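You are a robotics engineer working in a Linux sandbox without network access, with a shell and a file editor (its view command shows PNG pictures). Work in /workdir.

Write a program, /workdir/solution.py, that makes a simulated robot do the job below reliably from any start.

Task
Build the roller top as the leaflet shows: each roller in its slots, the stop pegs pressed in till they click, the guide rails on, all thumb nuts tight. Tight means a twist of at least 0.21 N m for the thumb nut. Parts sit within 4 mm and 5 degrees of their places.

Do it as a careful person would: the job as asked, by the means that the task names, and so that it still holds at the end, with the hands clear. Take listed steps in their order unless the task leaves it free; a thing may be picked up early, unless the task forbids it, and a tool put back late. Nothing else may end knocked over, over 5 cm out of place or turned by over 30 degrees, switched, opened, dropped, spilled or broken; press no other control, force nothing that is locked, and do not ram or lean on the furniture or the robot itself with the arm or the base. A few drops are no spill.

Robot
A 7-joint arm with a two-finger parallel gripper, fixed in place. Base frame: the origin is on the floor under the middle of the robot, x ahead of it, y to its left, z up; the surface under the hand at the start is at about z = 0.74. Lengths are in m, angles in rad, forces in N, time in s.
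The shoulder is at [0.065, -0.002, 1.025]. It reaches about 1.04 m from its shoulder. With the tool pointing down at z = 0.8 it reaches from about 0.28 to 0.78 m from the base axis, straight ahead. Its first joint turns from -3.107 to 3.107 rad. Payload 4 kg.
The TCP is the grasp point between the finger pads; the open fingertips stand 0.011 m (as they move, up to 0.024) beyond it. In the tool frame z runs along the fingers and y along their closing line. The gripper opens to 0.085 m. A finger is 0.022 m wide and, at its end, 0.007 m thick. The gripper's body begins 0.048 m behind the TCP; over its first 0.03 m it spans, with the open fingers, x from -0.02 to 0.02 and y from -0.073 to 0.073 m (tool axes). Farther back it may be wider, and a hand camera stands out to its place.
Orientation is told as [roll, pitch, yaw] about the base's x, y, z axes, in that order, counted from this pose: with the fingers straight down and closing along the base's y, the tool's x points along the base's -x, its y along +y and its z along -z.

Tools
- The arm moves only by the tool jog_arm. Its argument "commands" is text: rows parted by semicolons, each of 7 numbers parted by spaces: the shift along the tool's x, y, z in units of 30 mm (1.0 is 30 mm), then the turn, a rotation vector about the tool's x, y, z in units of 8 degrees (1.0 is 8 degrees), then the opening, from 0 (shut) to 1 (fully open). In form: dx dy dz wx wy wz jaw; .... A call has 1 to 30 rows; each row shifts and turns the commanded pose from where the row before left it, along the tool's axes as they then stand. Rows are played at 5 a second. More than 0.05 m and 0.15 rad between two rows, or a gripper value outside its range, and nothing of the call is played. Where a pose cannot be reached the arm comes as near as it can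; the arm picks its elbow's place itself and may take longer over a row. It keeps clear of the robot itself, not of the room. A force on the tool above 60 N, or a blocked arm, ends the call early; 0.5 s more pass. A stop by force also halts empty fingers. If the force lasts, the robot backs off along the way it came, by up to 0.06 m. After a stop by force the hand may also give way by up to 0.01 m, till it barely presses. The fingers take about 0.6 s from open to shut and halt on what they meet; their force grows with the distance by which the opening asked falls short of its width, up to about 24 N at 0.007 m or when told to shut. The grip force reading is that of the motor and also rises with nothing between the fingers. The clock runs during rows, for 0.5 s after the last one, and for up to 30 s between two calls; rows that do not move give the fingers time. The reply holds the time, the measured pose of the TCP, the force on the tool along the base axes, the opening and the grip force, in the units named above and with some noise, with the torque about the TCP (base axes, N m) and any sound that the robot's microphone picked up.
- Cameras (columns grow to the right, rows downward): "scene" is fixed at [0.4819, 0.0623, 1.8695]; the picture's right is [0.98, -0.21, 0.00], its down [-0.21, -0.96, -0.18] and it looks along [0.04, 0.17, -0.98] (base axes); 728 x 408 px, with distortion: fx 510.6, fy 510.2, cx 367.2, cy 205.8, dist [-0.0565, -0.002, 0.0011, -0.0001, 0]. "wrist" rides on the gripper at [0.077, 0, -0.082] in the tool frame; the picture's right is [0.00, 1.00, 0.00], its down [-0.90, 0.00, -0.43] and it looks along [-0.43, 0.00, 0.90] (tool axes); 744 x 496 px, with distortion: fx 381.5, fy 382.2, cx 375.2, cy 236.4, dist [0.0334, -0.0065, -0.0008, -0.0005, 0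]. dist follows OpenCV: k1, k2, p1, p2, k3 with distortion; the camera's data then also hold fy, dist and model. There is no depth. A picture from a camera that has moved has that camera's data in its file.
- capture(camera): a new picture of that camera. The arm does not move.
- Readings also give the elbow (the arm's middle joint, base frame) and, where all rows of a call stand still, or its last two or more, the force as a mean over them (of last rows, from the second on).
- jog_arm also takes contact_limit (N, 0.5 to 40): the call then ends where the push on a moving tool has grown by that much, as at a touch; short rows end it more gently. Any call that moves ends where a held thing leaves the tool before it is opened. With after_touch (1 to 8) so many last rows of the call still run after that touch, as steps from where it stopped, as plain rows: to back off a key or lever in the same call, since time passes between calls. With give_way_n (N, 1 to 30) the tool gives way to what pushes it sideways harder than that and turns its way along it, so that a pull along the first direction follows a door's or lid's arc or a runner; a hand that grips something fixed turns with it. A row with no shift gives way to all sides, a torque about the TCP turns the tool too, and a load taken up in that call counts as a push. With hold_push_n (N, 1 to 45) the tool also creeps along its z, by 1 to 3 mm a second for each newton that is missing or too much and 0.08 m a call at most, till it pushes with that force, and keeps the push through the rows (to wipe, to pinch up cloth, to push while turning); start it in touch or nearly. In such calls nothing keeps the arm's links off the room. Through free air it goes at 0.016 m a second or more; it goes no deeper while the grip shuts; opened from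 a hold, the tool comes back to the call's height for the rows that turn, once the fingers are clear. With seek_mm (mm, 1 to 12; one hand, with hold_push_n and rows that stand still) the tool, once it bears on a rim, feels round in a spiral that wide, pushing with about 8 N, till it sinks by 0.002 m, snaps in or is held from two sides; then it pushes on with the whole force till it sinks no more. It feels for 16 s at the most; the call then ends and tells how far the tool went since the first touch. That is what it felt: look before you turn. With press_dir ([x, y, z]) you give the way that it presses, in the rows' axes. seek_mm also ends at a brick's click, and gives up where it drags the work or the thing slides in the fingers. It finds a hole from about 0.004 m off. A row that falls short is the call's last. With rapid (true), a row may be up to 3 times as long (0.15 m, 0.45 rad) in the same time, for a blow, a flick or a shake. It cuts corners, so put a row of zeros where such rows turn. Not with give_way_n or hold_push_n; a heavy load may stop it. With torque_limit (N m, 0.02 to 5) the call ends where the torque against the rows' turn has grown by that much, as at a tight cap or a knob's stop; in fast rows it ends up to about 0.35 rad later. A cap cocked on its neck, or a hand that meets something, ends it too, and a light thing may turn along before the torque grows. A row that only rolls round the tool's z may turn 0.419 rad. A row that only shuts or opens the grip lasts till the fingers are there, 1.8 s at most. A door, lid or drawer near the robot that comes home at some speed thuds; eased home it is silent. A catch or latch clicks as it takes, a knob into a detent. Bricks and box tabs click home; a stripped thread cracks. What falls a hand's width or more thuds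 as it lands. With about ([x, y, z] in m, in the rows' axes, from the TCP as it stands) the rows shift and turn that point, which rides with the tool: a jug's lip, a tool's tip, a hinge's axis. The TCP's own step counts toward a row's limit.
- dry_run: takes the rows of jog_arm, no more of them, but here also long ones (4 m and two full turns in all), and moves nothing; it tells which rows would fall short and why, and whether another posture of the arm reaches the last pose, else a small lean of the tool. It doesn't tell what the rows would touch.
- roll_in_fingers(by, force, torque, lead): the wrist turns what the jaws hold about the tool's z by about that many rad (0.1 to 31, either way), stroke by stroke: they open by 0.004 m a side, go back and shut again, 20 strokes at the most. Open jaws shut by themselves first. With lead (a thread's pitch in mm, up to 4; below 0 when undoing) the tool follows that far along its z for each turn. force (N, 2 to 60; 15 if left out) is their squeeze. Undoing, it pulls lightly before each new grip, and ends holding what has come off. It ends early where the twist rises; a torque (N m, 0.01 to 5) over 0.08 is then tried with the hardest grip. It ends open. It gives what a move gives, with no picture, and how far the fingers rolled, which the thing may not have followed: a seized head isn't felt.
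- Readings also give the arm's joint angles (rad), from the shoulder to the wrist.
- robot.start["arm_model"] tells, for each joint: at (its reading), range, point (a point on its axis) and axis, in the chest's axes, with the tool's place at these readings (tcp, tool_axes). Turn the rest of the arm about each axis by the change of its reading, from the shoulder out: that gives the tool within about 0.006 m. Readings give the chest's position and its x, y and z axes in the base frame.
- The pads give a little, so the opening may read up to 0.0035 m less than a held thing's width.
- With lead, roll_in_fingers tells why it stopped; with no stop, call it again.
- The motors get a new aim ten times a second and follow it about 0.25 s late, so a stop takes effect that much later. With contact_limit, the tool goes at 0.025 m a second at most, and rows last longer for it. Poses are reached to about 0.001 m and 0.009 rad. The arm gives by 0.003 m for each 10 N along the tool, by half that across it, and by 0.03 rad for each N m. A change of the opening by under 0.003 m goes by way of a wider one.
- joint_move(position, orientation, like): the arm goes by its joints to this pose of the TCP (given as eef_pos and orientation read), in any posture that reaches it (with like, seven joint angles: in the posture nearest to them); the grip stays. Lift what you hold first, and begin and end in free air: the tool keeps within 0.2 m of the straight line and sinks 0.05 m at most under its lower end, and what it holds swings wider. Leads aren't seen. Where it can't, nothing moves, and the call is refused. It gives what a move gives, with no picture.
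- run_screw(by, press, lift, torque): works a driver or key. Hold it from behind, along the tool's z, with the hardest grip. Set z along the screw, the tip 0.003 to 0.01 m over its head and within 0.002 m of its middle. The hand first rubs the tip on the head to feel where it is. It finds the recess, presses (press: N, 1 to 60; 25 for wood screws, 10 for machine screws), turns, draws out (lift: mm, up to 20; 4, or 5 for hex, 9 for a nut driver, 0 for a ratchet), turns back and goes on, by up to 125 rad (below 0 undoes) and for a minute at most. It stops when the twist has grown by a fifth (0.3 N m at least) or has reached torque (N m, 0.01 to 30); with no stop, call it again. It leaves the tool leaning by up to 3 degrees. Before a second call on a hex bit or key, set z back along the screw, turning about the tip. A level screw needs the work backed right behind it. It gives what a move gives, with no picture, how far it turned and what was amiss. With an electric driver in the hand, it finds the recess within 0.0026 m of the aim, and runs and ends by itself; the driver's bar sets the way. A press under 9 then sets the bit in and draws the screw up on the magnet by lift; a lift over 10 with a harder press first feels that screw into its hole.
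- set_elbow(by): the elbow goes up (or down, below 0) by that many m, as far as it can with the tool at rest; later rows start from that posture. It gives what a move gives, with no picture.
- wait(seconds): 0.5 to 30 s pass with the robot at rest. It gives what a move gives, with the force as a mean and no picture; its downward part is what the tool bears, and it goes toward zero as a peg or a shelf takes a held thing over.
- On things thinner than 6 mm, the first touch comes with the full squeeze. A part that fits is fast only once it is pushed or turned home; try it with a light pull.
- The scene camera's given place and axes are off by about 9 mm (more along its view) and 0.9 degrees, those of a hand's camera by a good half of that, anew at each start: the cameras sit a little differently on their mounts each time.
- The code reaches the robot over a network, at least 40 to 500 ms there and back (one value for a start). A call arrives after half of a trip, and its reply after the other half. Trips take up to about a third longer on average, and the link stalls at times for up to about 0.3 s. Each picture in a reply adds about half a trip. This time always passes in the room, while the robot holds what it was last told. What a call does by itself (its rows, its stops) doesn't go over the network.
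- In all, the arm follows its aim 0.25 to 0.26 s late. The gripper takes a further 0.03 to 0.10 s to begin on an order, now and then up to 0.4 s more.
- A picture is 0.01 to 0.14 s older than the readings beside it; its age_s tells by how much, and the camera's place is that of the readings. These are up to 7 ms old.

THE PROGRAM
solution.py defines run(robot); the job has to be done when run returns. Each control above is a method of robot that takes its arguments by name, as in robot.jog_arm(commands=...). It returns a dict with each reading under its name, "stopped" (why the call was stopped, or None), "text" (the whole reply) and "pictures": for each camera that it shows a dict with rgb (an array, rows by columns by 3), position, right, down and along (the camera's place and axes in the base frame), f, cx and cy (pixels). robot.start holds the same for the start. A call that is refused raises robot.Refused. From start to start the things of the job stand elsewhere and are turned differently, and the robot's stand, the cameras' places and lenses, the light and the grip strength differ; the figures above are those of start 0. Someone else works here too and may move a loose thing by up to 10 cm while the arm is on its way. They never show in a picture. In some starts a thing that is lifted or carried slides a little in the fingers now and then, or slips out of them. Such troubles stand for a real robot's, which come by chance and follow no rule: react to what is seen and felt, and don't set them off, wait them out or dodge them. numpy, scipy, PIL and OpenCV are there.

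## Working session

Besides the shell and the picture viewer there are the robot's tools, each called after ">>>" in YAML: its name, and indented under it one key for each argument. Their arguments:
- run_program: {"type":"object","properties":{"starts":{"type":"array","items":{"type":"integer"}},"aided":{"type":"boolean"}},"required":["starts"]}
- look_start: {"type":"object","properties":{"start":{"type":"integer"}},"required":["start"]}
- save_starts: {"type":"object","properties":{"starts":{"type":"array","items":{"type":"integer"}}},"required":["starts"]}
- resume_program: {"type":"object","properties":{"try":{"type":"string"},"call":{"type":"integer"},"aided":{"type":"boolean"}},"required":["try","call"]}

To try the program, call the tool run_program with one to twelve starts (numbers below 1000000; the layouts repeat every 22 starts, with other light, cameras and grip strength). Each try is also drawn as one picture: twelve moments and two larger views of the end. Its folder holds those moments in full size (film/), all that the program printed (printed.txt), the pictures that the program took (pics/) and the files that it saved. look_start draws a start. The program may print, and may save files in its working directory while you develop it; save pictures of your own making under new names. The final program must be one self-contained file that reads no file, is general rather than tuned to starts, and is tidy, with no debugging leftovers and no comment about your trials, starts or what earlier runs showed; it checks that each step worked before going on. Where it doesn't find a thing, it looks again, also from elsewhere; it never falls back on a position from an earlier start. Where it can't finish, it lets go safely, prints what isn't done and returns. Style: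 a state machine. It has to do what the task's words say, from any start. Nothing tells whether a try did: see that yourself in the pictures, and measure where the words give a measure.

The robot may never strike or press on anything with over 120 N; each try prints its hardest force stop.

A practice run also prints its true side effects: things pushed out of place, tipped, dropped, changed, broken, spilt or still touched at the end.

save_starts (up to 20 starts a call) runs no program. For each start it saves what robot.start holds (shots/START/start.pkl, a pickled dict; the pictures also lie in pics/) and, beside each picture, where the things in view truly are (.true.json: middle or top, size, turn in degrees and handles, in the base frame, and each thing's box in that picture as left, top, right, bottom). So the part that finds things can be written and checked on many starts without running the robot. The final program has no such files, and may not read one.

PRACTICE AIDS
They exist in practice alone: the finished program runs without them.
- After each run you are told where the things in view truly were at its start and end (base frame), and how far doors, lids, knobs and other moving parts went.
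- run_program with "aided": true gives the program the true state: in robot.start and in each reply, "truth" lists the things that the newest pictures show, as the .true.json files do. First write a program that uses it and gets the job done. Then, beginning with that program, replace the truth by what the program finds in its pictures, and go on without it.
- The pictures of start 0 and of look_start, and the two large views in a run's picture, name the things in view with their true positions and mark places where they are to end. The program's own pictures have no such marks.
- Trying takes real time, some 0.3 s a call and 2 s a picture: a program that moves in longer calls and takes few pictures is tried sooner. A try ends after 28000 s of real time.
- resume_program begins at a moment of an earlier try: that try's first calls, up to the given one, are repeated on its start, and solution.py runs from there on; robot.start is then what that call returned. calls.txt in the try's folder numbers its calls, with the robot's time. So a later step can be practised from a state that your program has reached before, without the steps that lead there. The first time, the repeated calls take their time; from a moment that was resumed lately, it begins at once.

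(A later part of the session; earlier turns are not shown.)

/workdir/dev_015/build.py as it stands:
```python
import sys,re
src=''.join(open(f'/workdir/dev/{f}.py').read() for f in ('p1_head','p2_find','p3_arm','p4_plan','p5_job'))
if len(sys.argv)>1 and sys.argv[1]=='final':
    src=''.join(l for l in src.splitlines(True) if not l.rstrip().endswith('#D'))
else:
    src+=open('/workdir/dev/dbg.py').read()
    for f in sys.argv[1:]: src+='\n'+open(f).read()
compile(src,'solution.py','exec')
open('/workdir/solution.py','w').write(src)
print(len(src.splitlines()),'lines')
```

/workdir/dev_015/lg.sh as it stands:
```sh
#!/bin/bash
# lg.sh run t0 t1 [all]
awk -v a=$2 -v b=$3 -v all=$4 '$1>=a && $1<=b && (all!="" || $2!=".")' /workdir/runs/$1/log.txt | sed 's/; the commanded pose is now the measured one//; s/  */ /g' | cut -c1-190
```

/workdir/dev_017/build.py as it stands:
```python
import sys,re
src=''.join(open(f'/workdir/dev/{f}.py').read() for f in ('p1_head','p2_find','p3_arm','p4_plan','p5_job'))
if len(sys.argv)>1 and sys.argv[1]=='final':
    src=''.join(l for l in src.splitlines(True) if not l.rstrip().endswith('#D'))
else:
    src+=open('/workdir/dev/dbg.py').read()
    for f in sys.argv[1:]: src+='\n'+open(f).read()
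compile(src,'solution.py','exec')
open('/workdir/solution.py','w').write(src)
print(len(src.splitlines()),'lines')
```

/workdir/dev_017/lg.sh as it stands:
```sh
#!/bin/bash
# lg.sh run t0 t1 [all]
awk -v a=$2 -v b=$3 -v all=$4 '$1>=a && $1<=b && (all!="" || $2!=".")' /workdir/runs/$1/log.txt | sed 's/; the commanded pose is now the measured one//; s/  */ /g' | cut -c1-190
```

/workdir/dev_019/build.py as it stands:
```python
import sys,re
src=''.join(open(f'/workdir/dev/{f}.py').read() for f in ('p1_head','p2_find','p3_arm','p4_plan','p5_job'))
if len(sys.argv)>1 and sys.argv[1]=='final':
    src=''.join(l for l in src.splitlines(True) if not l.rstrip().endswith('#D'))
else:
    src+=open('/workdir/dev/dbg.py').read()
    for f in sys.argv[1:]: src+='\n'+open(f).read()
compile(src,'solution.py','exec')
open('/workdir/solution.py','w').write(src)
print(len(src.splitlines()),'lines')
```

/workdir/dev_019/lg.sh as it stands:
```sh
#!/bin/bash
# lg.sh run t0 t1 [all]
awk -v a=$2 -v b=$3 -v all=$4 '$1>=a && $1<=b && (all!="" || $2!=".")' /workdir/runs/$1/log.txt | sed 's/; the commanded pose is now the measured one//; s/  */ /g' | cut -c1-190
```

>>> run_program:
  starts: [300,301,302,303,304,305,306,307,308,309,310,311]

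```text
start 300: the program ran to its end; ended at 974 s after 414 calls; force stops 0; side effects: none; picture: runs/023_start300/film.png
truly, at the start (base frame, m): roller frame middle [0.482, 0.302, 0.77], turned -42.0 degrees; plain roller middle [0.216, 0.617, 0.76], turned -56.0 degrees; plain roller middle [0.283, 0.518, 0.76], turned -56.0 degrees; plain roller middle [0.626, 0.069, 0.76], turned -39.0 degrees; brake roller middle [0.316, 0.468, 0.76], turned -56.0 degrees; plain roller middle [0.72, -0.006, 0.76], turned -39.0 degrees; plain roller middle [0.249, 0.567, 0.76], turned -56.0 degrees; brake roller middle [0.673, 0.031, 0.76], turned -39.0 degrees; guide rail middle [0.355, 0.085, 0.748], turned -52.0 degrees; guide rail middle [0.323, 0.271, 0.748], turned -43.0 degrees; thumb nut middle [0.052, 0.461, 0.748], turned -119.0 degrees; thumb nut middle [0.199, 0.724, 0.748], turned 68.0 degrees; thumb nut middle [0.19, 0.319, 0.748], turned -10.0 degrees; thumb nut middle [0.062, 0.548, 0.748], turned 115.0 degrees; stop peg middle [0.843, 0.117, 0.765], turned -16.0 degrees; stop peg middle [0.625, -0.101, 0.765], turned -155.0 degrees
truly, at the end (base frame, m): roller frame middle [0.482, 0.302, 0.77], turned -42.0 degrees; plain roller middle [0.371, 0.403, 0.764], turned -42.0 degrees; plain roller middle [0.436, 0.344, 0.764], turned -42.0 degrees; plain roller middle [0.5, 0.284, 0.764], turned -42.0 degrees; brake roller middle [0.565, 0.225, 0.764], turned -42.0 degrees; plain roller middle [0.403, 0.373, 0.764], turned -42.0 degrees; plain roller middle [0.534, 0.255, 0.764], turned -42.0 degrees; brake roller middle [0.469, 0.314, 0.764], turned -42.0 degrees; guide rail middle [0.433, 0.248, 0.782], turned -42.0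 degrees; guide rail middle [0.531, 0.356, 0.782], turned -42.0 degrees; thumb nut middle [0.528, 0.162, 0.798], turned 135.0 degrees; thumb nut middle [0.625, 0.27, 0.798], turned -84.0 degrees; thumb nut middle [0.338, 0.334, 0.798], turned -116.0 degrees; thumb nut middle [0.435, 0.442, 0.798], turned 39.0 degrees; stop peg middle [0.618, 0.217, 0.777], turned 1.0 degrees; stop peg middle [0.58, 0.175, 0.777], turned -121.0 degrees
The roller top is built.

start 301: the program ran to its end; ended at 1129 s after 408 calls; force stops 0; side effects: none; picture: runs/023_start301/film.png
truly, at the start (base frame, m): roller frame middle [0.562, 0.385, 0.77], turned -34.0 degrees; plain roller middle [0.285, 0.687, 0.76], turned -45.0 degrees; plain roller middle [0.37, 0.603, 0.76], turned -45.0 degrees; plain roller middle [0.773, 0.2, 0.76], turned -61.0 degrees; brake roller middle [0.413, 0.561, 0.76], turned -45.0 degrees; plain roller middle [0.832, 0.095, 0.76], turned -61.0 degrees; plain roller middle [0.327, 0.645, 0.76], turned -45.0 degrees; brake roller middle [0.802, 0.147, 0.76], turned -61.0 degrees; guide rail middle [0.413, 0.227, 0.748], turned -42.0 degrees; guide rail middle [0.485, 0.248, 0.748], turned -42.0 degrees; thumb nut middle [0.27, 0.517, 0.748], turned 168.0 degrees; thumb nut middle [0.121, 0.643, 0.748], turned -25.0 degrees; thumb nut middle [0.332, 0.396, 0.748], turned 120.0 degrees; thumb nut middle [0.339, 0.221, 0.748], turned -121.0 degrees; stop peg middle [0.543, 0.074, 0.765], turned -15.0 degrees; stop peg middle [0.419, 0.157, 0.765], turned -136.0 degrees
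truly, at the end (base frame, m): roller frame middle [0.562, 0.384, 0.77], turned -34.0 degrees; plain roller middle [0.438, 0.469, 0.764], turned -34.0 degrees; plain roller middle [0.51, 0.418, 0.764], turned -34.0 degrees; plain roller middle [0.62, 0.345, 0.764], turned -34.0 degrees; brake roller middle [0.656, 0.32, 0.764], turned -34.0 degrees; plain roller middle [0.474, 0.444, 0.764], turned -34.0 degrees; plain roller middle [0.584, 0.37, 0.764], turned -34.0 degrees; brake roller middle [0.547, 0.394, 0.764], turned -34.0 degrees; guide rail middle [0.522, 0.324, 0.782], turned -34.0 degrees; guide rail middle [0.603, 0.445, 0.782], turned -34.0 degrees; thumb nut middle [0.627, 0.253, 0.798], turned 94.0 degrees; thumb nut middle [0.497, 0.516, 0.798], turned -83.0 degrees; thumb nut middle [0.415, 0.396, 0.798], turned 73.0 degrees; thumb nut middle [0.708, 0.373, 0.798], turned -116.0 degrees; stop peg middle [0.677, 0.273, 0.777], turned -4.0 degrees; stop peg middle [0.708, 0.319, 0.777], turned -137.0 degrees
The roller top is built.

start 302: the program ran to its end; ended at 985 s after 414 calls; force stops 0; side effects: none; picture: runs/023_start302/film.png
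truly, at the start (base frame, m): roller frame middle [0.611, 0.272, 0.77], turned -52.0 degrees; plain roller middle [0.306, 0.584, 0.76], turned -60.0 degrees; plain roller middle [0.366, 0.481, 0.76], turned -60.0 degrees; plain roller middle [0.754, 0.084, 0.76], turned -49.0 degrees; brake roller middle [0.396, 0.429, 0.76], turned -60.0 degrees; plain roller middle [0.832, -0.007, 0.76], turned -49.0 degrees; plain roller middle [0.336, 0.532, 0.76], turned -60.0 degrees; brake roller middle [0.793, 0.039, 0.76], turned -49.0 degrees; guide rail middle [0.437, 0.102, 0.748], turned -48.0 degrees; guide rail middle [0.51, 0.172, 0.748], turned -41.0 degrees; thumb nut middle [0.146, 0.452, 0.748], turned 146.0 degrees; thumb nut middle [0.218, 0.461, 0.748], turned -91.0 degrees; thumb nut middle [0.358, 0.31, 0.748], turned 41.0 degrees; thumb nut middle [0.255, 0.4, 0.748], turned 19.0 degrees; stop peg middle [0.936, -0.024, 0.765], turned 131.0 degrees; stop peg middle [0.784, -0.117, 0.765], turned 168.0 degrees
truly, at the end (base frame, m): roller frame middle [0.611, 0.272, 0.77], turned -51.0 degrees; plain roller middle [0.517, 0.389, 0.764], turned -51.0 degrees; plain roller middle [0.627, 0.252, 0.764], turned -51.0 degrees; plain roller middle [0.653, 0.217, 0.764], turned -51.0 degrees; brake roller middle [0.681, 0.182, 0.764], turned -51.0 degrees; plain roller middle [0.546, 0.355, 0.764], turned -51.0 degrees; plain roller middle [0.571, 0.32, 0.764], turned -51.0 degrees; brake roller middle [0.599, 0.287, 0.764], turned -52.0 degrees; guide rail middle [0.668, 0.317, 0.782], turned -52.0 degrees; guide rail middle [0.554, 0.227, 0.782], turned -51.0 degrees; thumb nut middle [0.634, 0.127, 0.798], turned 42.0 degrees; thumb nut middle [0.588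, 0.418, 0.798], turned -159.0 degrees; thumb nut middle [0.747, 0.217, 0.798], turned -35.0 degrees; thumb nut middle [0.474, 0.327, 0.798], turned -54.0 degrees; stop peg middle [0.731, 0.166, 0.777], turned 124.0 degrees; stop peg middle [0.687, 0.131, 0.777], turned -163.0 degrees
The roller top is built.

start 303: the program ran to its end; ended at 1140 s after 420 calls; force stops 0; side effects: none; picture: runs/023_start303/film.png
truly, at the start (base frame, m): roller frame middle [0.584, 0.302, 0.77], turned -43.0 degrees; plain roller middle [0.358, 0.653, 0.76], turned -71.0 degrees; plain roller middle [0.397, 0.54, 0.76], turned -71.0 degrees; plain roller middle [0.766, 0.152, 0.76], turned -26.0 degrees; brake roller middle [0.416, 0.483, 0.76], turned -71.0 degrees; plain roller middle [0.874, 0.099, 0.76], turned -26.0 degrees; plain roller middle [0.377, 0.597, 0.76], turned -71.0 degrees; brake roller middle [0.82, 0.125, 0.76], turned -26.0 degrees; guide rail middle [0.491, 0.071, 0.748], turned 133.0 degrees; guide rail middle [0.524, 0.193, 0.748], turned -48.0 degrees; thumb nut middle [0.227, 0.384, 0.748], turned 80.0 degrees; thumb nut middle [0.273, 0.352, 0.748], turned -117.0 degrees; thumb nut middle [0.167, 0.622, 0.748], turned 53.0 degrees; thumb nut middle [0.3, 0.427, 0.748], turned 141.0 degrees; stop peg middle [0.379, 0.237, 0.765], turned 37.0 degrees; stop peg middle [0.741, -0.052, 0.765], turned -175.0 degrees
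truly, at the end (base frame, m): roller frame middle [0.583, 0.302, 0.77], turned -43.0 degrees; plain roller middle [0.473, 0.405, 0.764], turned -43.0 degrees; plain roller middle [0.538, 0.345, 0.764], turned -43.0 degrees; plain roller middle [0.506, 0.375, 0.764], turned -43.0 degrees; brake roller middle [0.666, 0.223, 0.764], turned -43.0 degrees; plain roller middle [0.634, 0.254, 0.764], turned -43.0 degrees; plain roller middle [0.602, 0.285, 0.764], turned -43.0 degrees; brake roller middle [0.57, 0.314, 0.764], turned -43.0 degrees; guide rail middle [0.633, 0.355, 0.782], turned 137.0 degrees; guide rail middle [0.534, 0.25, 0.782], turned -43.0 degrees; thumb nut middle [0.44, 0.337, 0.798], turned 13.0 degrees; thumb nut middle [0.726, 0.268, 0.798], turned 174.0 degrees; thumb nut middle [0.539, 0.443, 0.798], turned -41.0 degrees; thumb nut middle [0.627, 0.162, 0.798], turned 59.0 degrees; stop peg middle [0.68, 0.174, 0.777], turned 8.0 degrees; stop peg middle [0.718, 0.215, 0.777], turned -156.0 degrees
ALIGN: the arm was stopped: stopped in row 9: the held thing left the tool; the commanded pose is now the measured one
The roller top is built.

start 304: the program ran to its end; ended at 1091 s after 408 calls; force stops 0; side effects: none; picture: runs/023_start304/film.png
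truly, at the start (base frame, m): roller frame middle [0.591, 0.268, 0.77], turned -45.0 degrees; plain roller middle [0.349, 0.6, 0.76], turned -56.0 degrees; plain roller middle [0.417, 0.5, 0.76], turned -56.0 degrees; plain roller middle [0.764, 0.118, 0.76], turned -49.0 degrees; brake roller middle [0.451, 0.451, 0.76], turned -56.0 degrees; plain roller middle [0.842, 0.027, 0.76], turned -49.0 degrees; plain roller middle [0.383, 0.55, 0.76], turned -56.0 degrees; brake roller middle [0.803, 0.073, 0.76], turned -49.0 degrees; guide rail middle [0.39, 0.165, 0.748], turned 131.0 degrees; guide rail middle [0.445, 0.244, 0.748], turned -45.0 degrees; thumb nut middle [0.244, 0.382, 0.748], turned 49.0 degrees; thumb nut middle [0.231, 0.466, 0.748], turned -178.0 degrees; thumb nut middle [0.2, 0.35, 0.748], turned 120.0 degrees; thumb nut middle [0.181, 0.424, 0.748], turned 1.0 degrees; stop peg middle [0.736, -0.023, 0.765], turned -21.0 degrees; stop peg middle [0.684, -0.161, 0.765], turned -123.0 degrees
truly, at the end (base frame, m): roller frame middle [0.591, 0.268, 0.77], turned -45.0 degrees; plain roller middle [0.485, 0.373, 0.764], turned -45.0 degrees; plain roller middle [0.548, 0.311, 0.764], turned -45.0 degrees; plain roller middle [0.64, 0.218, 0.764], turned -45.0 degrees; brake roller middle [0.671, 0.187, 0.764], turned -45.0 degrees; plain roller middle [0.516, 0.343, 0.764], turned -45.0 degrees; plain roller middle [0.609, 0.249, 0.764], turned -44.0 degrees; brake roller middle [0.579, 0.281, 0.764], turned -45.0 degrees; guide rail middle [0.54, 0.218, 0.782], turned 135.0 degrees; guide rail middle [0.643, 0.32, 0.782], turned -45.0 degrees; thumb nut middle [0.733, 0.229, 0.798], turned -30.0 degrees; thumb nut middle [0.552, 0.41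, 0.798], turned 101.0 degrees; thumb nut middle [0.449, 0.307, 0.798], turned 42.0 degrees; thumb nut middle [0.631, 0.126, 0.798], turned -105.0 degrees; stop peg middle [0.723, 0.176, 0.777], turned -7.0 degrees; stop peg middle [0.683, 0.137, 0.777], turned -93.0 degrees
The roller top is built.

start 305: the program ran to its end; ended at 1097 s after 441 calls; force stops 0; side effects: none; picture: runs/023_start305/film.png
truly, at the start (base frame, m): roller frame middle [0.502, 0.4, 0.77], turned 132.0 degrees; plain roller middle [0.176, 0.644, 0.76], turned -45.0 degrees; plain roller middle [0.261, 0.56, 0.76], turned -45.0 degrees; plain roller middle [0.684, 0.206, 0.76], turned -69.0 degrees; brake roller middle [0.303, 0.517, 0.76], turned -45.0 degrees; plain roller middle [0.727, 0.094, 0.76], turned -69.0 degrees; plain roller middle [0.218, 0.602, 0.76], turned -45.0 degrees; brake roller middle [0.705, 0.15, 0.76], turned -69.0 degrees; guide rail middle [0.331, 0.331, 0.748], turned -47.0 degrees; guide rail middle [0.252, 0.235, 0.748], turned 134.0 degrees; thumb nut middle [0.094, 0.564, 0.748], turned -4.0 degrees; thumb nut middle [0.101, 0.467, 0.748], turned 57.0 degrees; thumb nut middle [0.279, 0.304, 0.748], turned -150.0 degrees; thumb nut middle [0.424, 0.154, 0.748], turned 6.0 degrees; stop peg middle [0.496, 0.115, 0.765], turned 123.0 degrees; stop peg middle [0.46, 0.094, 0.765], turned 38.0 degrees
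truly, at the end (base frame, m): roller frame middle [0.502, 0.4, 0.77], turned 132.0 degrees; plain roller middle [0.455, 0.452, 0.764], turned -48.0 degrees; plain roller middle [0.572, 0.32, 0.764], turned -48.0 degrees; plain roller middle [0.542, 0.353, 0.764], turned -48.0 degrees; brake roller middle [0.425, 0.484, 0.764], turned -48.0 degrees; plain roller middle [0.602, 0.287, 0.764], turned -48.0 degrees; plain roller middle [0.485, 0.42, 0.764], turned -48.0 degrees; brake roller middle [0.515, 0.386, 0.764], turned -48.0 degrees; guide rail middle [0.556, 0.447, 0.782], turned -48.0 degrees; guide rail middle [0.448, 0.352, 0.782], turned 132.0 degrees; thumb nut middle [0.471, 0.543, 0.798], turned -63.0 degrees; thumb nut middle [0.641, 0.352, 0.798], turned -50.0 degrees; thumb nut middle [0.533, 0.256, 0.798], turned 131.0 degrees; thumb nut middle [0.363, 0.447, 0.798], turned 11.0 degrees; stop peg middle [0.418, 0.536, 0.777], turned 164.0 degrees; stop peg middle [0.376, 0.499, 0.777], turned 80.0 degrees
PICK: the thumb nut is not where it was
The roller top is built.

start 306: the program ran to its end; ended at 1124 s after 429 calls; force stops 0; side effects: none; picture: runs/023_start306/film.png
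truly, at the start (base frame, m): roller frame middle [0.548, 0.352, 0.77], turned -50.0 degrees; plain roller middle [0.272, 0.679, 0.76], turned -44.0 degrees; plain roller middle [0.359, 0.595, 0.76], turned -44.0 degrees; plain roller middle [0.701, 0.185, 0.76], turned -52.0 degrees; brake roller middle [0.402, 0.554, 0.76], turned -44.0 degrees; plain roller middle [0.775, 0.09, 0.76], turned -52.0 degrees; plain roller middle [0.315, 0.637, 0.76], turned -44.0 degrees; brake roller middle [0.738, 0.138, 0.76], turned -52.0 degrees; guide rail middle [0.436, 0.185, 0.748], turned -39.0 degrees; guide rail middle [0.458, 0.256, 0.748], turned -47.0 degrees; thumb nut middle [0.168, 0.383, 0.748], turned -66.0 degrees; thumb nut middle [0.291, 0.399, 0.748], turned -12.0 degrees; thumb nut middle [0.123, 0.49, 0.748], turned 53.0 degrees; thumb nut middle [0.303, 0.492, 0.748], turned 163.0 degrees; stop peg middle [0.867, 0.21, 0.765], turned -87.0 degrees; stop peg middle [0.72, -0.029, 0.765], turned 59.0 degrees
truly, at the end (base frame, m): roller frame middle [0.548, 0.352, 0.77], turned -50.0 degrees; plain roller middle [0.452, 0.468, 0.764], turned -50.0 degrees; plain roller middle [0.508, 0.399, 0.764], turned -50.0 degrees; plain roller middle [0.593, 0.299, 0.764], turned -50.0 degrees; brake roller middle [0.621, 0.263, 0.764], turned -50.0 degrees; plain roller middle [0.481, 0.434, 0.764], turned -50.0 degrees; plain roller middle [0.564, 0.332, 0.764], turned -50.0 degrees; brake roller middle [0.537, 0.365, 0.764], turned -50.0 degrees; guide rail middle [0.492, 0.306, 0.782], turned -50.0 degrees; guide rail middle [0.604, 0.399, 0.782], turned -50.0 degrees; thumb nut middle [0.41, 0.404, 0.798], turned -113.0 degrees; thumb nut middle [0.574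, 0.207, 0.798], turned -83.0 degrees; thumb nut middle [0.522, 0.497, 0.798], turned -25.0 degrees; thumb nut middle [0.685, 0.3, 0.798], turned 104.0 degrees; stop peg middle [0.67, 0.248, 0.777], turned -92.0 degrees; stop peg middle [0.627, 0.212, 0.777], turned 84.0 degrees
The roller top is built.

start 307: the program ran to its end; ended at 1002 s after 413 calls; force stops 0; side effects: none; picture: runs/023_start307/film.png
truly, at the start (base frame, m): roller frame middle [0.585, 0.336, 0.77], turned -43.0 degrees; plain roller middle [0.299, 0.636, 0.76], turned -38.0 degrees; plain roller middle [0.393, 0.562, 0.76], turned -38.0 degrees; plain roller middle [0.782, 0.159, 0.76], turned -43.0 degrees; brake roller middle [0.441, 0.526, 0.76], turned -38.0 degrees; plain roller middle [0.87, 0.078, 0.76], turned -43.0 degrees; plain roller middle [0.346, 0.599, 0.76], turned -38.0 degrees; brake roller middle [0.826, 0.119, 0.76], turned -43.0 degrees; guide rail middle [0.411, 0.224, 0.748], turned -45.0 degrees; guide rail middle [0.494, 0.263, 0.748], turned -46.0 degrees; thumb nut middle [0.322, 0.411, 0.748], turned 63.0 degrees; thumb nut middle [0.244, 0.358, 0.748], turned -107.0 degrees; thumb nut middle [0.12, 0.495, 0.748], turned 40.0 degrees; thumb nut middle [0.249, 0.479, 0.748], turned 128.0 degrees; stop peg middle [0.462, 0.226, 0.765], turned -60.0 degrees; stop peg middle [0.693, 0.06, 0.765], turned -145.0 degrees
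truly, at the end (base frame, m): roller frame middle [0.585, 0.336, 0.77], turned -43.0 degrees; plain roller middle [0.476, 0.44, 0.764], turned -43.0 degrees; plain roller middle [0.603, 0.317, 0.764], turned -43.0 degrees; plain roller middle [0.508, 0.41, 0.764], turned -43.0 degrees; brake roller middle [0.667, 0.258, 0.764], turned -43.0 degrees; plain roller middle [0.637, 0.288, 0.764], turned -43.0 degrees; plain roller middle [0.539, 0.379, 0.764], turned -44.0 degrees; brake roller middle [0.572, 0.35, 0.764], turned -43.0 degrees; guide rail middle [0.634, 0.389, 0.782], turned -43.0 degrees; guide rail middle [0.536, 0.283, 0.782], turned -43.0 degrees; thumb nut middle [0.442, 0.372, 0.798], turned 10.0 degrees; thumb nut middle [0.728, 0.301, 0.798], turned 158.0 degrees; thumb nut middle [0.628, 0.195, 0.798], turned -71.0 degrees; thumb nut middle [0.542, 0.477, 0.798], turned 54.0 degrees; stop peg middle [0.68, 0.207, 0.777], turned -74.0 degrees; stop peg middle [0.719, 0.248, 0.777], turned -128.0 degrees
PICK: the guide rail did not come up with the hand
The roller top is built.

start 308: the program ran to its end; ended at 1203 s after 481 calls; force stops 0; side effects: none; picture: runs/023_start308/film.png
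truly, at the start (base frame, m): roller frame middle [0.637, 0.32, 0.77], turned -38.0 degrees; plain roller middle [0.317, 0.574, 0.76], turned -45.0 degrees; plain roller middle [0.402, 0.489, 0.76], turned -45.0 degrees; plain roller middle [0.814, 0.149, 0.76], turned -29.0 degrees; brake roller middle [0.444, 0.446, 0.76], turned -45.0 degrees; plain roller middle [0.919, 0.091, 0.76], turned -29.0 degrees; plain roller middle [0.36, 0.531, 0.76], turned -45.0 degrees; brake roller middle [0.867, 0.12, 0.76], turned -29.0 degrees; guide rail middle [0.506, 0.128, 0.748], turned -43.0 degrees; guide rail middle [0.549, 0.169, 0.748], turned -44.0 degrees; thumb nut middle [0.234, 0.454, 0.748], turned 50.0 degrees; thumb nut middle [0.266, 0.598, 0.748], turned 110.0 degrees; thumb nut middle [0.274, 0.401, 0.748], turned 167.0 degrees; thumb nut middle [0.172, 0.414, 0.748], turned 137.0 degrees; stop peg middle [0.452, 0.107, 0.765], turned 168.0 degrees; stop peg middle [0.78, -0.03, 0.765], turned 2.0 degrees
truly, at the end (base frame, m): roller frame middle [0.637, 0.32, 0.77], turned -38.0 degrees; plain roller middle [0.519, 0.413, 0.764], turned -38.0 degrees; plain roller middle [0.587, 0.357, 0.764], turned -38.0 degrees; plain roller middle [0.553, 0.386, 0.764], turned -38.0 degrees; brake roller middle [0.727, 0.249, 0.764], turned -38.0 degrees; plain roller middle [0.693, 0.277, 0.764], turned -38.0 degrees; plain roller middle [0.657, 0.304, 0.764], turned -38.0 degrees; brake roller middle [0.623, 0.331, 0.764], turned -38.0 degrees; guide rail middle [0.682, 0.376, 0.782], turned -38.0 degrees; guide rail middle [0.592, 0.262, 0.782], turned -38.0 degrees; thumb nut middle [0.581, 0.456, 0.798], turned -65.0 degrees; thumb nut middle [0.693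, 0.184, 0.798], turned 21.0 degrees; thumb nut middle [0.491, 0.341, 0.798], turned 103.0 degrees; thumb nut middle [0.782, 0.298, 0.798], turned 33.0 degrees; stop peg middle [0.779, 0.244, 0.777], turned -170.0 degrees; stop peg middle [0.744, 0.2, 0.777], turned 24.0 degrees
PLACE: the guide rail did not go into the left wall
PLACE: the guide rail did not go into the left wall
PLACE: the guide rail did not go into the left wall
PLACE: the guide rail did not go into the left wall
The roller top is built.

start 309: the program ran to its end; ended at 1168 s after 431 calls; force stops 0; side effects: none; picture: runs/023_start309/film.png
truly, at the start (base frame, m): roller frame middle [0.461, -0.448, 0.77], turned -132.0 degrees; plain roller middle [0.77, -0.146, 0.76], turned -133.0 degrees; plain roller middle [0.688, -0.234, 0.76], turned -133.0 degrees; plain roller middle [0.244, -0.595, 0.76], turned -124.0 degrees; brake roller middle [0.647, -0.278, 0.76], turned -133.0 degrees; plain roller middle [0.177, -0.694, 0.76], turned -124.0 degrees; plain roller middle [0.729, -0.19, 0.76], turned -133.0 degrees; brake roller middle [0.211, -0.645, 0.76], turned -124.0 degrees; guide rail middle [0.324, -0.296, 0.748], turned -135.0 degrees; guide rail middle [0.356, -0.345, 0.748], turned -134.0 degrees; thumb nut middle [0.499, -0.176, 0.748], turned 100.0 degrees; thumb nut middle [0.626, -0.07, 0.748], turned -105.0 degrees; thumb nut middle [0.504, -0.053, 0.748], turned -28.0 degrees; thumb nut middle [0.583, -0.17, 0.748], turned 73.0 degrees; stop peg middle [0.147, -0.434, 0.765], turned 43.0 degrees; roller rest middle [0.708, -0.213, 0.745], turned -133.0 degrees
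truly, at the end (base frame, m): roller frame middle [0.461, -0.447, 0.77], turned -133.0 degrees; plain roller middle [0.562, -0.336, 0.764], turned -133.0 degrees; plain roller middle [0.503, -0.401, 0.764], turned -132.0 degrees; plain roller middle [0.443, -0.466, 0.764], turned -132.0 degrees; brake roller middle [0.383, -0.532, 0.764], turned -133.0 degrees; plain roller middle [0.413, -0.499, 0.764], turned -133.0 degrees; plain roller middle [0.532, -0.369, 0.764], turned -133.0 degrees; brake roller middle [0.473, -0.434, 0.764], turned -133.0 degrees; guide rail middle [0.515, -0.496, 0.782], turned -132.0 degrees; guide rail middle [0.407, -0.399, 0.782], turned -132.0 degrees; thumb nut middle [0.321, -0.493, 0.798], turned 34.0 degrees; thumb nut middle [0.428, -0.591, 0.798], turned 157.0 degrees; thumb nut middle [0.494, -0.304, 0.798], turned -97.0 degrees; thumb nut middle [0.601, -0.402, 0.798], turned 5.0 degrees; stop peg middle [0.333, -0.545, 0.777], turned 60.0 degrees; stop peg middle [0.375, -0.583, 0.777], turned -14.0 degrees
PICK: the fingers did not close on the thumb nut
The roller top is built.

start 310: the program ran to its end; ended at 1043 s after 425 calls; force stops 0; side effects: none; picture: runs/023_start310/film.png
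truly, at the start (base frame, m): roller frame middle [0.567, 0.22, 0.77], turned -47.0 degrees; plain roller middle [0.264, 0.564, 0.76], turned -43.0 degrees; plain roller middle [0.353, 0.482, 0.76], turned -43.0 degrees; plain roller middle [0.749, 0.099, 0.76], turned -45.0 degrees; brake roller middle [0.397, 0.442, 0.76], turned -43.0 degrees; plain roller middle [0.834, 0.014, 0.76], turned -45.0 degrees; plain roller middle [0.309, 0.523, 0.76], turned -43.0 degrees; brake roller middle [0.792, 0.057, 0.76], turned -45.0 degrees; guide rail middle [0.387, 0.161, 0.748], turned -36.0 degrees; guide rail middle [0.478, 0.153, 0.748], turned -45.0 degrees; thumb nut middle [0.299, 0.349, 0.748], turned 100.0 degrees; thumb nut middle [0.183, 0.428, 0.748], turned 126.0 degrees; thumb nut middle [0.099, 0.372, 0.748], turned 47.0 degrees; thumb nut middle [0.253, 0.38, 0.748], turned 134.0 degrees; stop peg middle [0.757, -0.123, 0.765], turned 140.0 degrees; stop peg middle [0.759, -0.064, 0.765], turned 164.0 degrees
truly, at the end (base frame, m): roller frame middle [0.567, 0.22, 0.77], turned -47.0 degrees; plain roller middle [0.465, 0.33, 0.764], turned -47.0 degrees; plain roller middle [0.524, 0.265, 0.764], turned -47.0 degrees; plain roller middle [0.493, 0.297, 0.764], turned -47.0 degrees; brake roller middle [0.646, 0.138, 0.764], turned -47.0 degrees; plain roller middle [0.615, 0.168, 0.764], turned -47.0 degrees; plain roller middle [0.585, 0.202, 0.764], turned -46.0 degrees; brake roller middle [0.556, 0.234, 0.764], turned -46.0 degrees; guide rail middle [0.621, 0.27, 0.782], turned -47.0 degrees; guide rail middle [0.514, 0.171, 0.782], turned -47.0 degrees; thumb nut middle [0.532, 0.363, 0.798], turned 49.0 degrees; thumb nut middle [0.708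, 0.177, 0.798], turned 17.0 degrees; thumb nut middle [0.427, 0.264, 0.798], turned -50.0 degrees; thumb nut middle [0.602, 0.078, 0.798], turned 38.0 degrees; stop peg middle [0.696, 0.125, 0.777], turned 168.0 degrees; stop peg middle [0.655, 0.086, 0.777], turned 177.0 degrees
The roller top is built.

start 311: the program ran to its end; ended at 1151 s after 432 calls; force stops 0; side effects: none; picture: runs/023_start311/film.png
truly, at the start (base frame, m): roller frame middle [0.547, 0.298, 0.77], turned -46.0 degrees; plain roller middle [0.245, 0.594, 0.76], turned -26.0 degrees; plain roller middle [0.353, 0.541, 0.76], turned -26.0 degrees; plain roller middle [0.771, 0.139, 0.76], turned -47.0 degrees; brake roller middle [0.407, 0.515, 0.76], turned -26.0 degrees; plain roller middle [0.853, 0.051, 0.76], turned -47.0 degrees; plain roller middle [0.299, 0.567, 0.76], turned -26.0 degrees; brake roller middle [0.812, 0.095, 0.76], turned -47.0 degrees; guide rail middle [0.457, 0.039, 0.748], turned -44.0 degrees; guide rail middle [0.333, 0.274, 0.748], turned 140.0 degrees; thumb nut middle [0.319, 0.37, 0.748], turned -62.0 degrees; thumb nut middle [0.172, 0.487, 0.748], turned -19.0 degrees; thumb nut middle [0.133, 0.435, 0.748], turned -38.0 degrees; thumb nut middle [0.221, 0.461, 0.748], turned -147.0 degrees; stop peg middle [0.464, 0.128, 0.765], turned -44.0 degrees; stop peg middle [0.649, 0.103, 0.765], turned -130.0 degrees
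truly, at the end (base frame, m): roller frame middle [0.546, 0.298, 0.77], turned -46.0 degrees; plain roller middle [0.441, 0.405, 0.764], turned -46.0 degrees; plain roller middle [0.564, 0.279, 0.764], turned -46.0 degrees; plain roller middle [0.471, 0.373, 0.764], turned -46.0 degrees; brake roller middle [0.625, 0.215, 0.764], turned -46.0 degrees; plain roller middle [0.596, 0.248, 0.764], turned -46.0 degrees; plain roller middle [0.504, 0.342, 0.764], turned -46.0 degrees; brake roller middle [0.533, 0.31, 0.764], turned -46.0 degrees; guide rail middle [0.494, 0.247, 0.782], turned -46.0 degrees; guide rail middle [0.598, 0.349, 0.782], turned 134.0 degrees; thumb nut middle [0.584, 0.155, 0.798], turned -140.0 degrees; thumb nut middle [0.688, 0.257, 0.798], turned -110.0 degrees; thumb nut middle [0.405, 0.339, 0.798], turned -115.0 degrees; thumb nut middle [0.509, 0.44, 0.798], turned 153.0 degrees; stop peg middle [0.637, 0.165, 0.777], turned -46.0 degrees; stop peg middle [0.677, 0.204, 0.777], turned -116.0 degrees
The roller top is built.
```

```bash
cd /workdir; cp solution.py solution_023_final.py; ls runs/023_start308 runs/023_start308/film runs/023_start308/pics | head -60; grep -h "TIGHT" runs/02[012]*/log.txt | awk '{print $5}' | tr -d ']' | sort -n | awk '{a[NR]=$1} END{print NR,a[1],a[2],a[3],a[int(NR/2)],a[NR]}'; grep -h "TIGHT" runs/020*/log.txt | head -8
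```

```text
runs/023_start308:
calls.txt
film
film.png
pics
printed.txt
solution.py

runs/023_start308/film:
00_0s.png
01_55s.png
02_104s.png
03_136s.png
04_196s.png
05_275s.png
06_386s.png
07_541s.png
08_758s.png
09_896s.png
10_1052s.png
11_1203s.png

runs/023_start308/pics:
000_scene.json
000_scene.png
000_wrist.json
000_wrist.png
003_wrist.json
003_wrist.png
005_wrist.json
005_wrist.png
008_wrist.json
008_wrist.png
010_wrist.json
010_wrist.png
013_wrist.json
013_wrist.png
017_wrist.json
017_wrist.png
019_wrist.json
019_wrist.png
022_wrist.json
022_wrist.png
024_wrist.json
024_wrist.png
027_wrist.json
027_wrist.png
030_wrist.json
030_wrist.png
033_wrist.json
033_wrist.png
036_wrist.json
036_wrist.png
039_wrist.json
039_wrist.png
042_wrist.json
042_wrist.png
046_wrist.json
046_wrist.png
048_wrist.json
151 -0.07) -0.03) nut 0.03) 0.45)
 552.4 == TIGHTEN (thumb nut the rear left stud)
 566.9 TIGHT (0.02 -0.02 0.38) 28.60 None
 697.2 == TIGHTEN (thumb nut the front left stud)
 708.4 TIGHT (-0.08 0.03 0.33) 28.70 None
 838.3 == TIGHTEN (thumb nut the front right stud)
 850.4 TIGHT (0.08 -0.02 0.29) 29.10 None
 973.0 == TIGHTEN (thumb nut the rear right stud)
 986.0 TIGHT (0.05 -0.01 0.26) 28.40 None
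```

View /workdir/runs/023_start308/film.png

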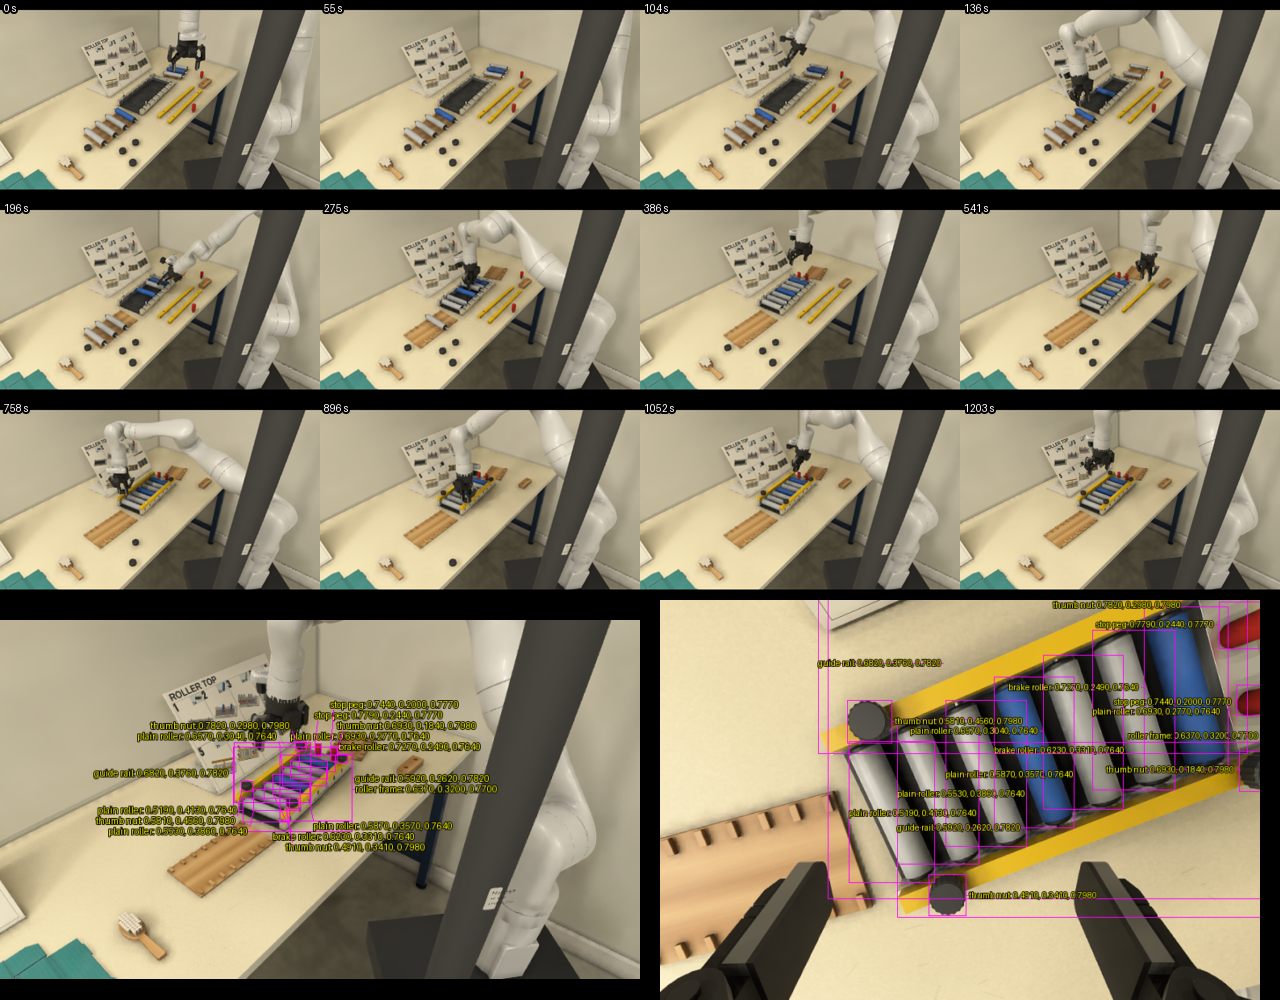

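```bash
cd /workdir && grep -h " TIGHT (" runs/01[789]*/log.txt runs/02[012]*/log.txt | sed 's/[()]//g' | awk '{print $5, $6, $7}' | sort -n | awk '{a[NR]=$0} END{print NR; for(i=1;i<=12;i++)print a[i]; print a[int(NR/2)]; print a[NR]}'; dev/lg.sh 020_start180 535 570 all | cut -c1-200; python3 dev/build.py
```

```text
128
-0.07 31.40 None
-0.03 27.40 None
-0.01 27.10 None
0.01 22.20 None
0.02 21.90 None
0.03 27.90 None
0.03 28.00 None
0.04 27.70 None
0.04 28.10 None
0.06 22.70 None
0.06 34.80 None
0.07 37.00 None
0.24 22.40 None
0.48 42.30 None
 537.3 . [0.5132 0.5007 0.8168] e [0.5 0.1 1.10 3.00 0.5 -1.30] F [0.4 1.20 0.1] T [0.2 -0.01 0.02] o 0.0276 10.30 
 541.8 . {'torque_limit': 0.1} [0.5129 0.501 0.8159] e [0.2 0.4 0.2 2.40 -0.5 -9.50] F [2.50 5.20 -0.2] T [0.08 -0.02 -0.02] o 0.0276 10.70 
 541.8 stroke 35.21 True
 548.3 . [0.5127 0.5007 0.8179] e [-0 0.1 2.20 4.00 0.4 -4.70] F [0.4 0.7 0] T [-0.03 -0.01 0.02] o 0.0276 14.60 
 552.4 . {'torque_limit': 0.1} [0.5134 0.5005 0.8174] e [0.7 -0.1 1.70 -1.20 -6.90 1401.30] F [0.2 0.3 -0.6] T [0 -0.05 0.03] o 0.0276 14.30 stopped in row 17: the torque grew by the amount 
 552.4 stroke 38.20 False
 552.4 == TIGHTEN (thumb nut the rear left stud)
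 556.5 . [0.5127 0.5003 0.8166] e [-0.7 -0.2 -0.8 2.00 -1.10 -0.1] F [-0.9 -0.2 0.2] T [-0.02 0.01 -0.01] o 0.028 29.40 
 559.3 . {'torque_limit': 0.27} [0.5135 0.5018 0.8168] e [0.1 1.30 -0.6 -3.20 1.10 693.90] F [-0.5 0.6 -0.3] T [-0.08 -0.07 -0.16] o 0.0277 29.30 stopped in row 6: the torque grew by the amo
 561.9 . [0.5129 0.5007 0.8172] e [-0.6 -1.10 0.4 1.00 0.5 10.70] F [-0.6 -0.6 0.4] T [0.11 0.15 -0.02] o 0.0274 28.70 
 566.9 . {'torque_limit': 0.675} [0.515 0.5014 0.8168] e [1.50 -0.4 0 -4.50 -1.50 16.70] F [1.20 -2.50 0.9] T [0.02 -0.02 0.38] o 0.0281 28.60 
 566.9 TIGHT (0.02 -0.02 0.38) 28.60 None
 567.9 . [0.5139 0.5023 0.8166] e [0.4 0.5 -0.2 -2.50 -1.00 8.70] F [0.8 -0.6 -0.2] T [0 -0.01 0.01] o 0.038 0.2 
 569.1 . [0.513 0.5022 0.8507] e [-0.5 0.5 -1.10 -2.50 -1.00 9.70] F [0.2 -0.1 -0.4] T [0.01 -0.03 -0.01] o 0.038 0.1 
 569.1 == CHOOSE None
 569.1 job thumb nut the front left stud 0.4453 [1.44 0.5623 0.7671 -1.44 -0 -0] 0.046 [0.4534 0.6725 0.8162 -1.39 -0 0] [0 0 0.0177]
 569.1 == PICK (thumb nut the front left stud)
1909 lines
```

>>> run_program:
  starts: [307,308,309]
  aided: true

```text
start 307: the program ran to its end; ended at 1024 s after 425 calls; force stops 0; side effects: none; picture: runs/024_start307/film.png
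truly, at the start (base frame, m): roller frame middle [0.585, 0.336, 0.77], turned -43.0 degrees; plain roller middle [0.299, 0.636, 0.76], turned -38.0 degrees; plain roller middle [0.393, 0.562, 0.76], turned -38.0 degrees; plain roller middle [0.782, 0.159, 0.76], turned -43.0 degrees; brake roller middle [0.441, 0.526, 0.76], turned -38.0 degrees; plain roller middle [0.87, 0.078, 0.76], turned -43.0 degrees; plain roller middle [0.346, 0.599, 0.76], turned -38.0 degrees; brake roller middle [0.826, 0.119, 0.76], turned -43.0 degrees; guide rail middle [0.411, 0.224, 0.748], turned -45.0 degrees; guide rail middle [0.494, 0.263, 0.748], turned -46.0 degrees; thumb nut middle [0.322, 0.411, 0.748], turned 63.0 degrees; thumb nut middle [0.244, 0.358, 0.748], turned -107.0 degrees; thumb nut middle [0.12, 0.495, 0.748], turned 40.0 degrees; thumb nut middle [0.249, 0.479, 0.748], turned 128.0 degrees; stop peg middle [0.462, 0.226, 0.765], turned -60.0 degrees; stop peg middle [0.693, 0.06, 0.765], turned -145.0 degrees
truly, at the end (base frame, m): roller frame middle [0.585, 0.336, 0.77], turned -43.0 degrees; plain roller middle [0.476, 0.44, 0.764], turned -44.0 degrees; plain roller middle [0.604, 0.319, 0.764], turned -43.0 degrees; plain roller middle [0.508, 0.41, 0.764], turned -43.0 degrees; brake roller middle [0.669, 0.258, 0.764], turned -43.0 degrees; plain roller middle [0.637, 0.289, 0.764], turned -43.0 degrees; plain roller middle [0.54, 0.379, 0.764], turned -44.0 degrees; brake roller middle [0.573, 0.349, 0.764], turned -43.0 degrees; guide rail middle [0.634, 0.389, 0.782], turned -43.0 degrees; guide rail middle [0.535, 0.284, 0.782], turned -43.0 degrees; thumb nut middle [0.442, 0.371, 0.798], turned 10.0 degrees; thumb nut middle [0.728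, 0.301, 0.798], turned 160.0 degrees; thumb nut middle [0.628, 0.195, 0.798], turned -55.0 degrees; thumb nut middle [0.542, 0.477, 0.798], turned 81.0 degrees; stop peg middle [0.681, 0.207, 0.777], turned -74.0 degrees; stop peg middle [0.719, 0.248, 0.777], turned -128.0 degrees
PICK: the guide rail did not come up with the hand
The roller top is built.

start 308: the program ran to its end; ended at 1101 s after 440 calls; force stops 0; side effects: none; picture: runs/024_start308/film.png
truly, at the start (base frame, m): roller frame middle [0.637, 0.32, 0.77], turned -38.0 degrees; plain roller middle [0.317, 0.574, 0.76], turned -45.0 degrees; plain roller middle [0.402, 0.489, 0.76], turned -45.0 degrees; plain roller middle [0.814, 0.149, 0.76], turned -29.0 degrees; brake roller middle [0.444, 0.446, 0.76], turned -45.0 degrees; plain roller middle [0.919, 0.091, 0.76], turned -29.0 degrees; plain roller middle [0.36, 0.531, 0.76], turned -45.0 degrees; brake roller middle [0.867, 0.12, 0.76], turned -29.0 degrees; guide rail middle [0.506, 0.128, 0.748], turned -43.0 degrees; guide rail middle [0.549, 0.169, 0.748], turned -44.0 degrees; thumb nut middle [0.234, 0.454, 0.748], turned 50.0 degrees; thumb nut middle [0.266, 0.598, 0.748], turned 110.0 degrees; thumb nut middle [0.274, 0.401, 0.748], turned 167.0 degrees; thumb nut middle [0.172, 0.414, 0.748], turned 137.0 degrees; stop peg middle [0.452, 0.107, 0.765], turned 168.0 degrees; stop peg middle [0.78, -0.03, 0.765], turned 2.0 degrees
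truly, at the end (base frame, m): roller frame middle [0.637, 0.319, 0.77], turned -38.0 degrees; plain roller middle [0.519, 0.412, 0.764], turned -38.0 degrees; plain roller middle [0.587, 0.357, 0.764], turned -38.0 degrees; plain roller middle [0.554, 0.386, 0.764], turned -38.0 degrees; brake roller middle [0.727, 0.249, 0.764], turned -38.0 degrees; plain roller middle [0.691, 0.275, 0.764], turned -38.0 degrees; plain roller middle [0.657, 0.302, 0.764], turned -38.0 degrees; brake roller middle [0.624, 0.331, 0.764], turned -38.0 degrees; guide rail middle [0.593, 0.262, 0.782], turned -38.0 degrees; guide rail middle [0.682, 0.376, 0.782], turned -38.0 degrees; thumb nut middle [0.581, 0.455, 0.798], turned -16.0 degrees; thumb nut middle [0.693, 0.183, 0.798], turned 10.0 degrees; thumb nut middle [0.491, 0.341, 0.798], turned 101.0 degrees; thumb nut middle [0.782, 0.297, 0.798], turned 33.0 degrees; stop peg middle [0.778, 0.244, 0.777], turned -169.0 degrees; stop peg middle [0.744, 0.2, 0.777], turned 24.0 degrees
PICK: the thumb nut is not where it was
The roller top is built.

start 309: the program ran to its end; ended at 1122 s after 435 calls; force stops 0; side effects: none; picture: runs/024_start309/film.png
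truly, at the start (base frame, m): roller frame middle [0.461, -0.448, 0.77], turned -132.0 degrees; plain roller middle [0.77, -0.146, 0.76], turned -133.0 degrees; plain roller middle [0.688, -0.234, 0.76], turned -133.0 degrees; plain roller middle [0.244, -0.595, 0.76], turned -124.0 degrees; brake roller middle [0.647, -0.278, 0.76], turned -133.0 degrees; plain roller middle [0.177, -0.694, 0.76], turned -124.0 degrees; plain roller middle [0.729, -0.19, 0.76], turned -133.0 degrees; brake roller middle [0.211, -0.645, 0.76], turned -124.0 degrees; guide rail middle [0.324, -0.296, 0.748], turned -135.0 degrees; guide rail middle [0.356, -0.345, 0.748], turned -134.0 degrees; thumb nut middle [0.499, -0.176, 0.748], turned 100.0 degrees; thumb nut middle [0.626, -0.07, 0.748], turned -105.0 degrees; thumb nut middle [0.504, -0.053, 0.748], turned -28.0 degrees; thumb nut middle [0.583, -0.17, 0.748], turned 73.0 degrees; stop peg middle [0.147, -0.434, 0.765], turned 43.0 degrees; roller rest middle [0.708, -0.213, 0.745], turned -133.0 degrees
truly, at the end (base frame, m): roller frame middle [0.461, -0.447, 0.77], turned -132.0 degrees; plain roller middle [0.562, -0.336, 0.764], turned -132.0 degrees; plain roller middle [0.503, -0.401, 0.764], turned -132.0 degrees; plain roller middle [0.443, -0.466, 0.764], turned -132.0 degrees; brake roller middle [0.384, -0.531, 0.764], turned -132.0 degrees; plain roller middle [0.414, -0.5, 0.764], turned -132.0 degrees; plain roller middle [0.532, -0.369, 0.764], turned -132.0 degrees; brake roller middle [0.473, -0.434, 0.764], turned -132.0 degrees; guide rail middle [0.515, -0.497, 0.782], turned -132.0 degrees; guide rail middle [0.407, -0.398, 0.782], turned -132.0 degrees; thumb nut middle [0.321, -0.493, 0.798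], turned 31.0 degrees; thumb nut middle [0.428, -0.591, 0.798], turned 169.0 degrees; thumb nut middle [0.494, -0.304, 0.798], turned -98.0 degrees; thumb nut middle [0.601, -0.402, 0.798], turned 34.0 degrees; stop peg middle [0.334, -0.545, 0.777], turned 61.0 degrees; stop peg middle [0.375, -0.583, 0.777], turned -14.0 degrees
PICK: the thumb nut is not where it was
The roller top is built.
```

```bash
cd /workdir && grep -h " TIGHT (" runs/01[789]*/log.txt runs/02[0124]*/log.txt | sed 's/[()]//g' | awk '$7!="None"{print "stopped",$5,$6} $7=="None" && $5>0.1{print "slip",$5,$6}' | sort -k1,1 -k2,2n | awk '{printf "%s:%s/%d ", substr($1,1,2),$2,$3} END{print ""}'; grep -l " TIGHT ([^ ]* [^ ]* 0.1[0-9]*) " runs/02*/log.txt
```

```text
sl:0.11/39 sl:0.12/27 sl:0.12/28 sl:0.12/30 sl:0.13/35 sl:0.14/20 sl:0.14/23 sl:0.14/25 sl:0.14/30 sl:0.15/21 sl:0.15/21 sl:0.15/22 sl:0.15/23 sl:0.16/26 sl:0.17/21 sl:0.17/24 sl:0.17/30 sl:0.18/20 sl:0.18/20 sl:0.18/21 sl:0.18/22 sl:0.18/27 sl:0.18/29 sl:0.19/19 sl:0.19/23 sl:0.19/30 sl:0.19/30 sl:0.19/31 sl:0.19/31 sl:0.19/35 sl:0.19/36 sl:0.19/36 sl:0.19/38 sl:0.2/20 sl:0.2/23 sl:0.2/23 sl:0.2/27 sl:0.2/28 sl:0.2/30 sl:0.2/34 sl:0.2/34 sl:0.2/38 sl:0.21/21 sl:0.21/34 sl:0.22/30 sl:0.23/20 sl:0.23/20 sl:0.23/20 sl:0.23/21 sl:0.23/24 sl:0.23/24 sl:0.23/25 sl:0.23/25 sl:0.23/29 sl:0.23/31 sl:0.24/20 sl:0.24/22 sl:0.24/30 sl:0.24/38 sl:0.24/42 sl:0.25/19 sl:0.25/19 sl:0.25/22 sl:0.25/22 sl:0.25/25 sl:0.25/26 sl:0.25/26 sl:0.25/30 sl:0.25/35 sl:0.26/19 sl:0.26/28 sl:0.26/29 sl:0.26/30 sl:0.26/30 sl:0.27/30 sl:0.27/30 sl:0.27/31 sl:0.28/21 sl:0.28/21 sl:0.28/23 sl:0.28/24 sl:0.28/25 sl:0.28/31 sl:0.28/35 sl:0.28/36 sl:0.28/38 sl:0.28/43 sl:0.29/23 sl:0.29/29 sl:0.3/25 sl:0.3/29 sl:0.31/23 sl:0.31/26 sl:0.31/27 sl:0.31/35 sl:0.32/29 sl:0.32/31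 sl:0.32/35 sl:0.33/28 sl:0.33/30 sl:0.33/31 sl:0.33/35 sl:0.33/35 sl:0.33/36 sl:0.33/42 sl:0.34/23 sl:0.34/36 sl:0.34/38 sl:0.35/26 sl:0.35/30 sl:0.35/31 sl:0.36/30 sl:0.36/31 sl:0.37/28 sl:0.38/28 sl:0.38/30 sl:0.38/38 sl:0.38/38 sl:0.4/35 sl:0.4/35 sl:0.41/27 sl:0.41/34 sl:0.45/30 sl:0.45/35 sl:0.48/30 sl:0.48/42 
runs/020_start181/log.txt
runs/020_start183/log.txt
runs/020_start184/log.txt
runs/020_start185/log.txt
runs/021_start186/log.txt
runs/021_start188/log.txt
runs/021_start190/log.txt
runs/021_start191/log.txt
runs/021_start192/log.txt
runs/022_start194/log.txt
runs/022_start196/log.txt
runs/022_start198/log.txt
runs/022_start199/log.txt
runs/022_start220/log.txt
runs/024_start307/log.txt
runs/024_start308/log.txt
runs/024_start309/log.txt
```

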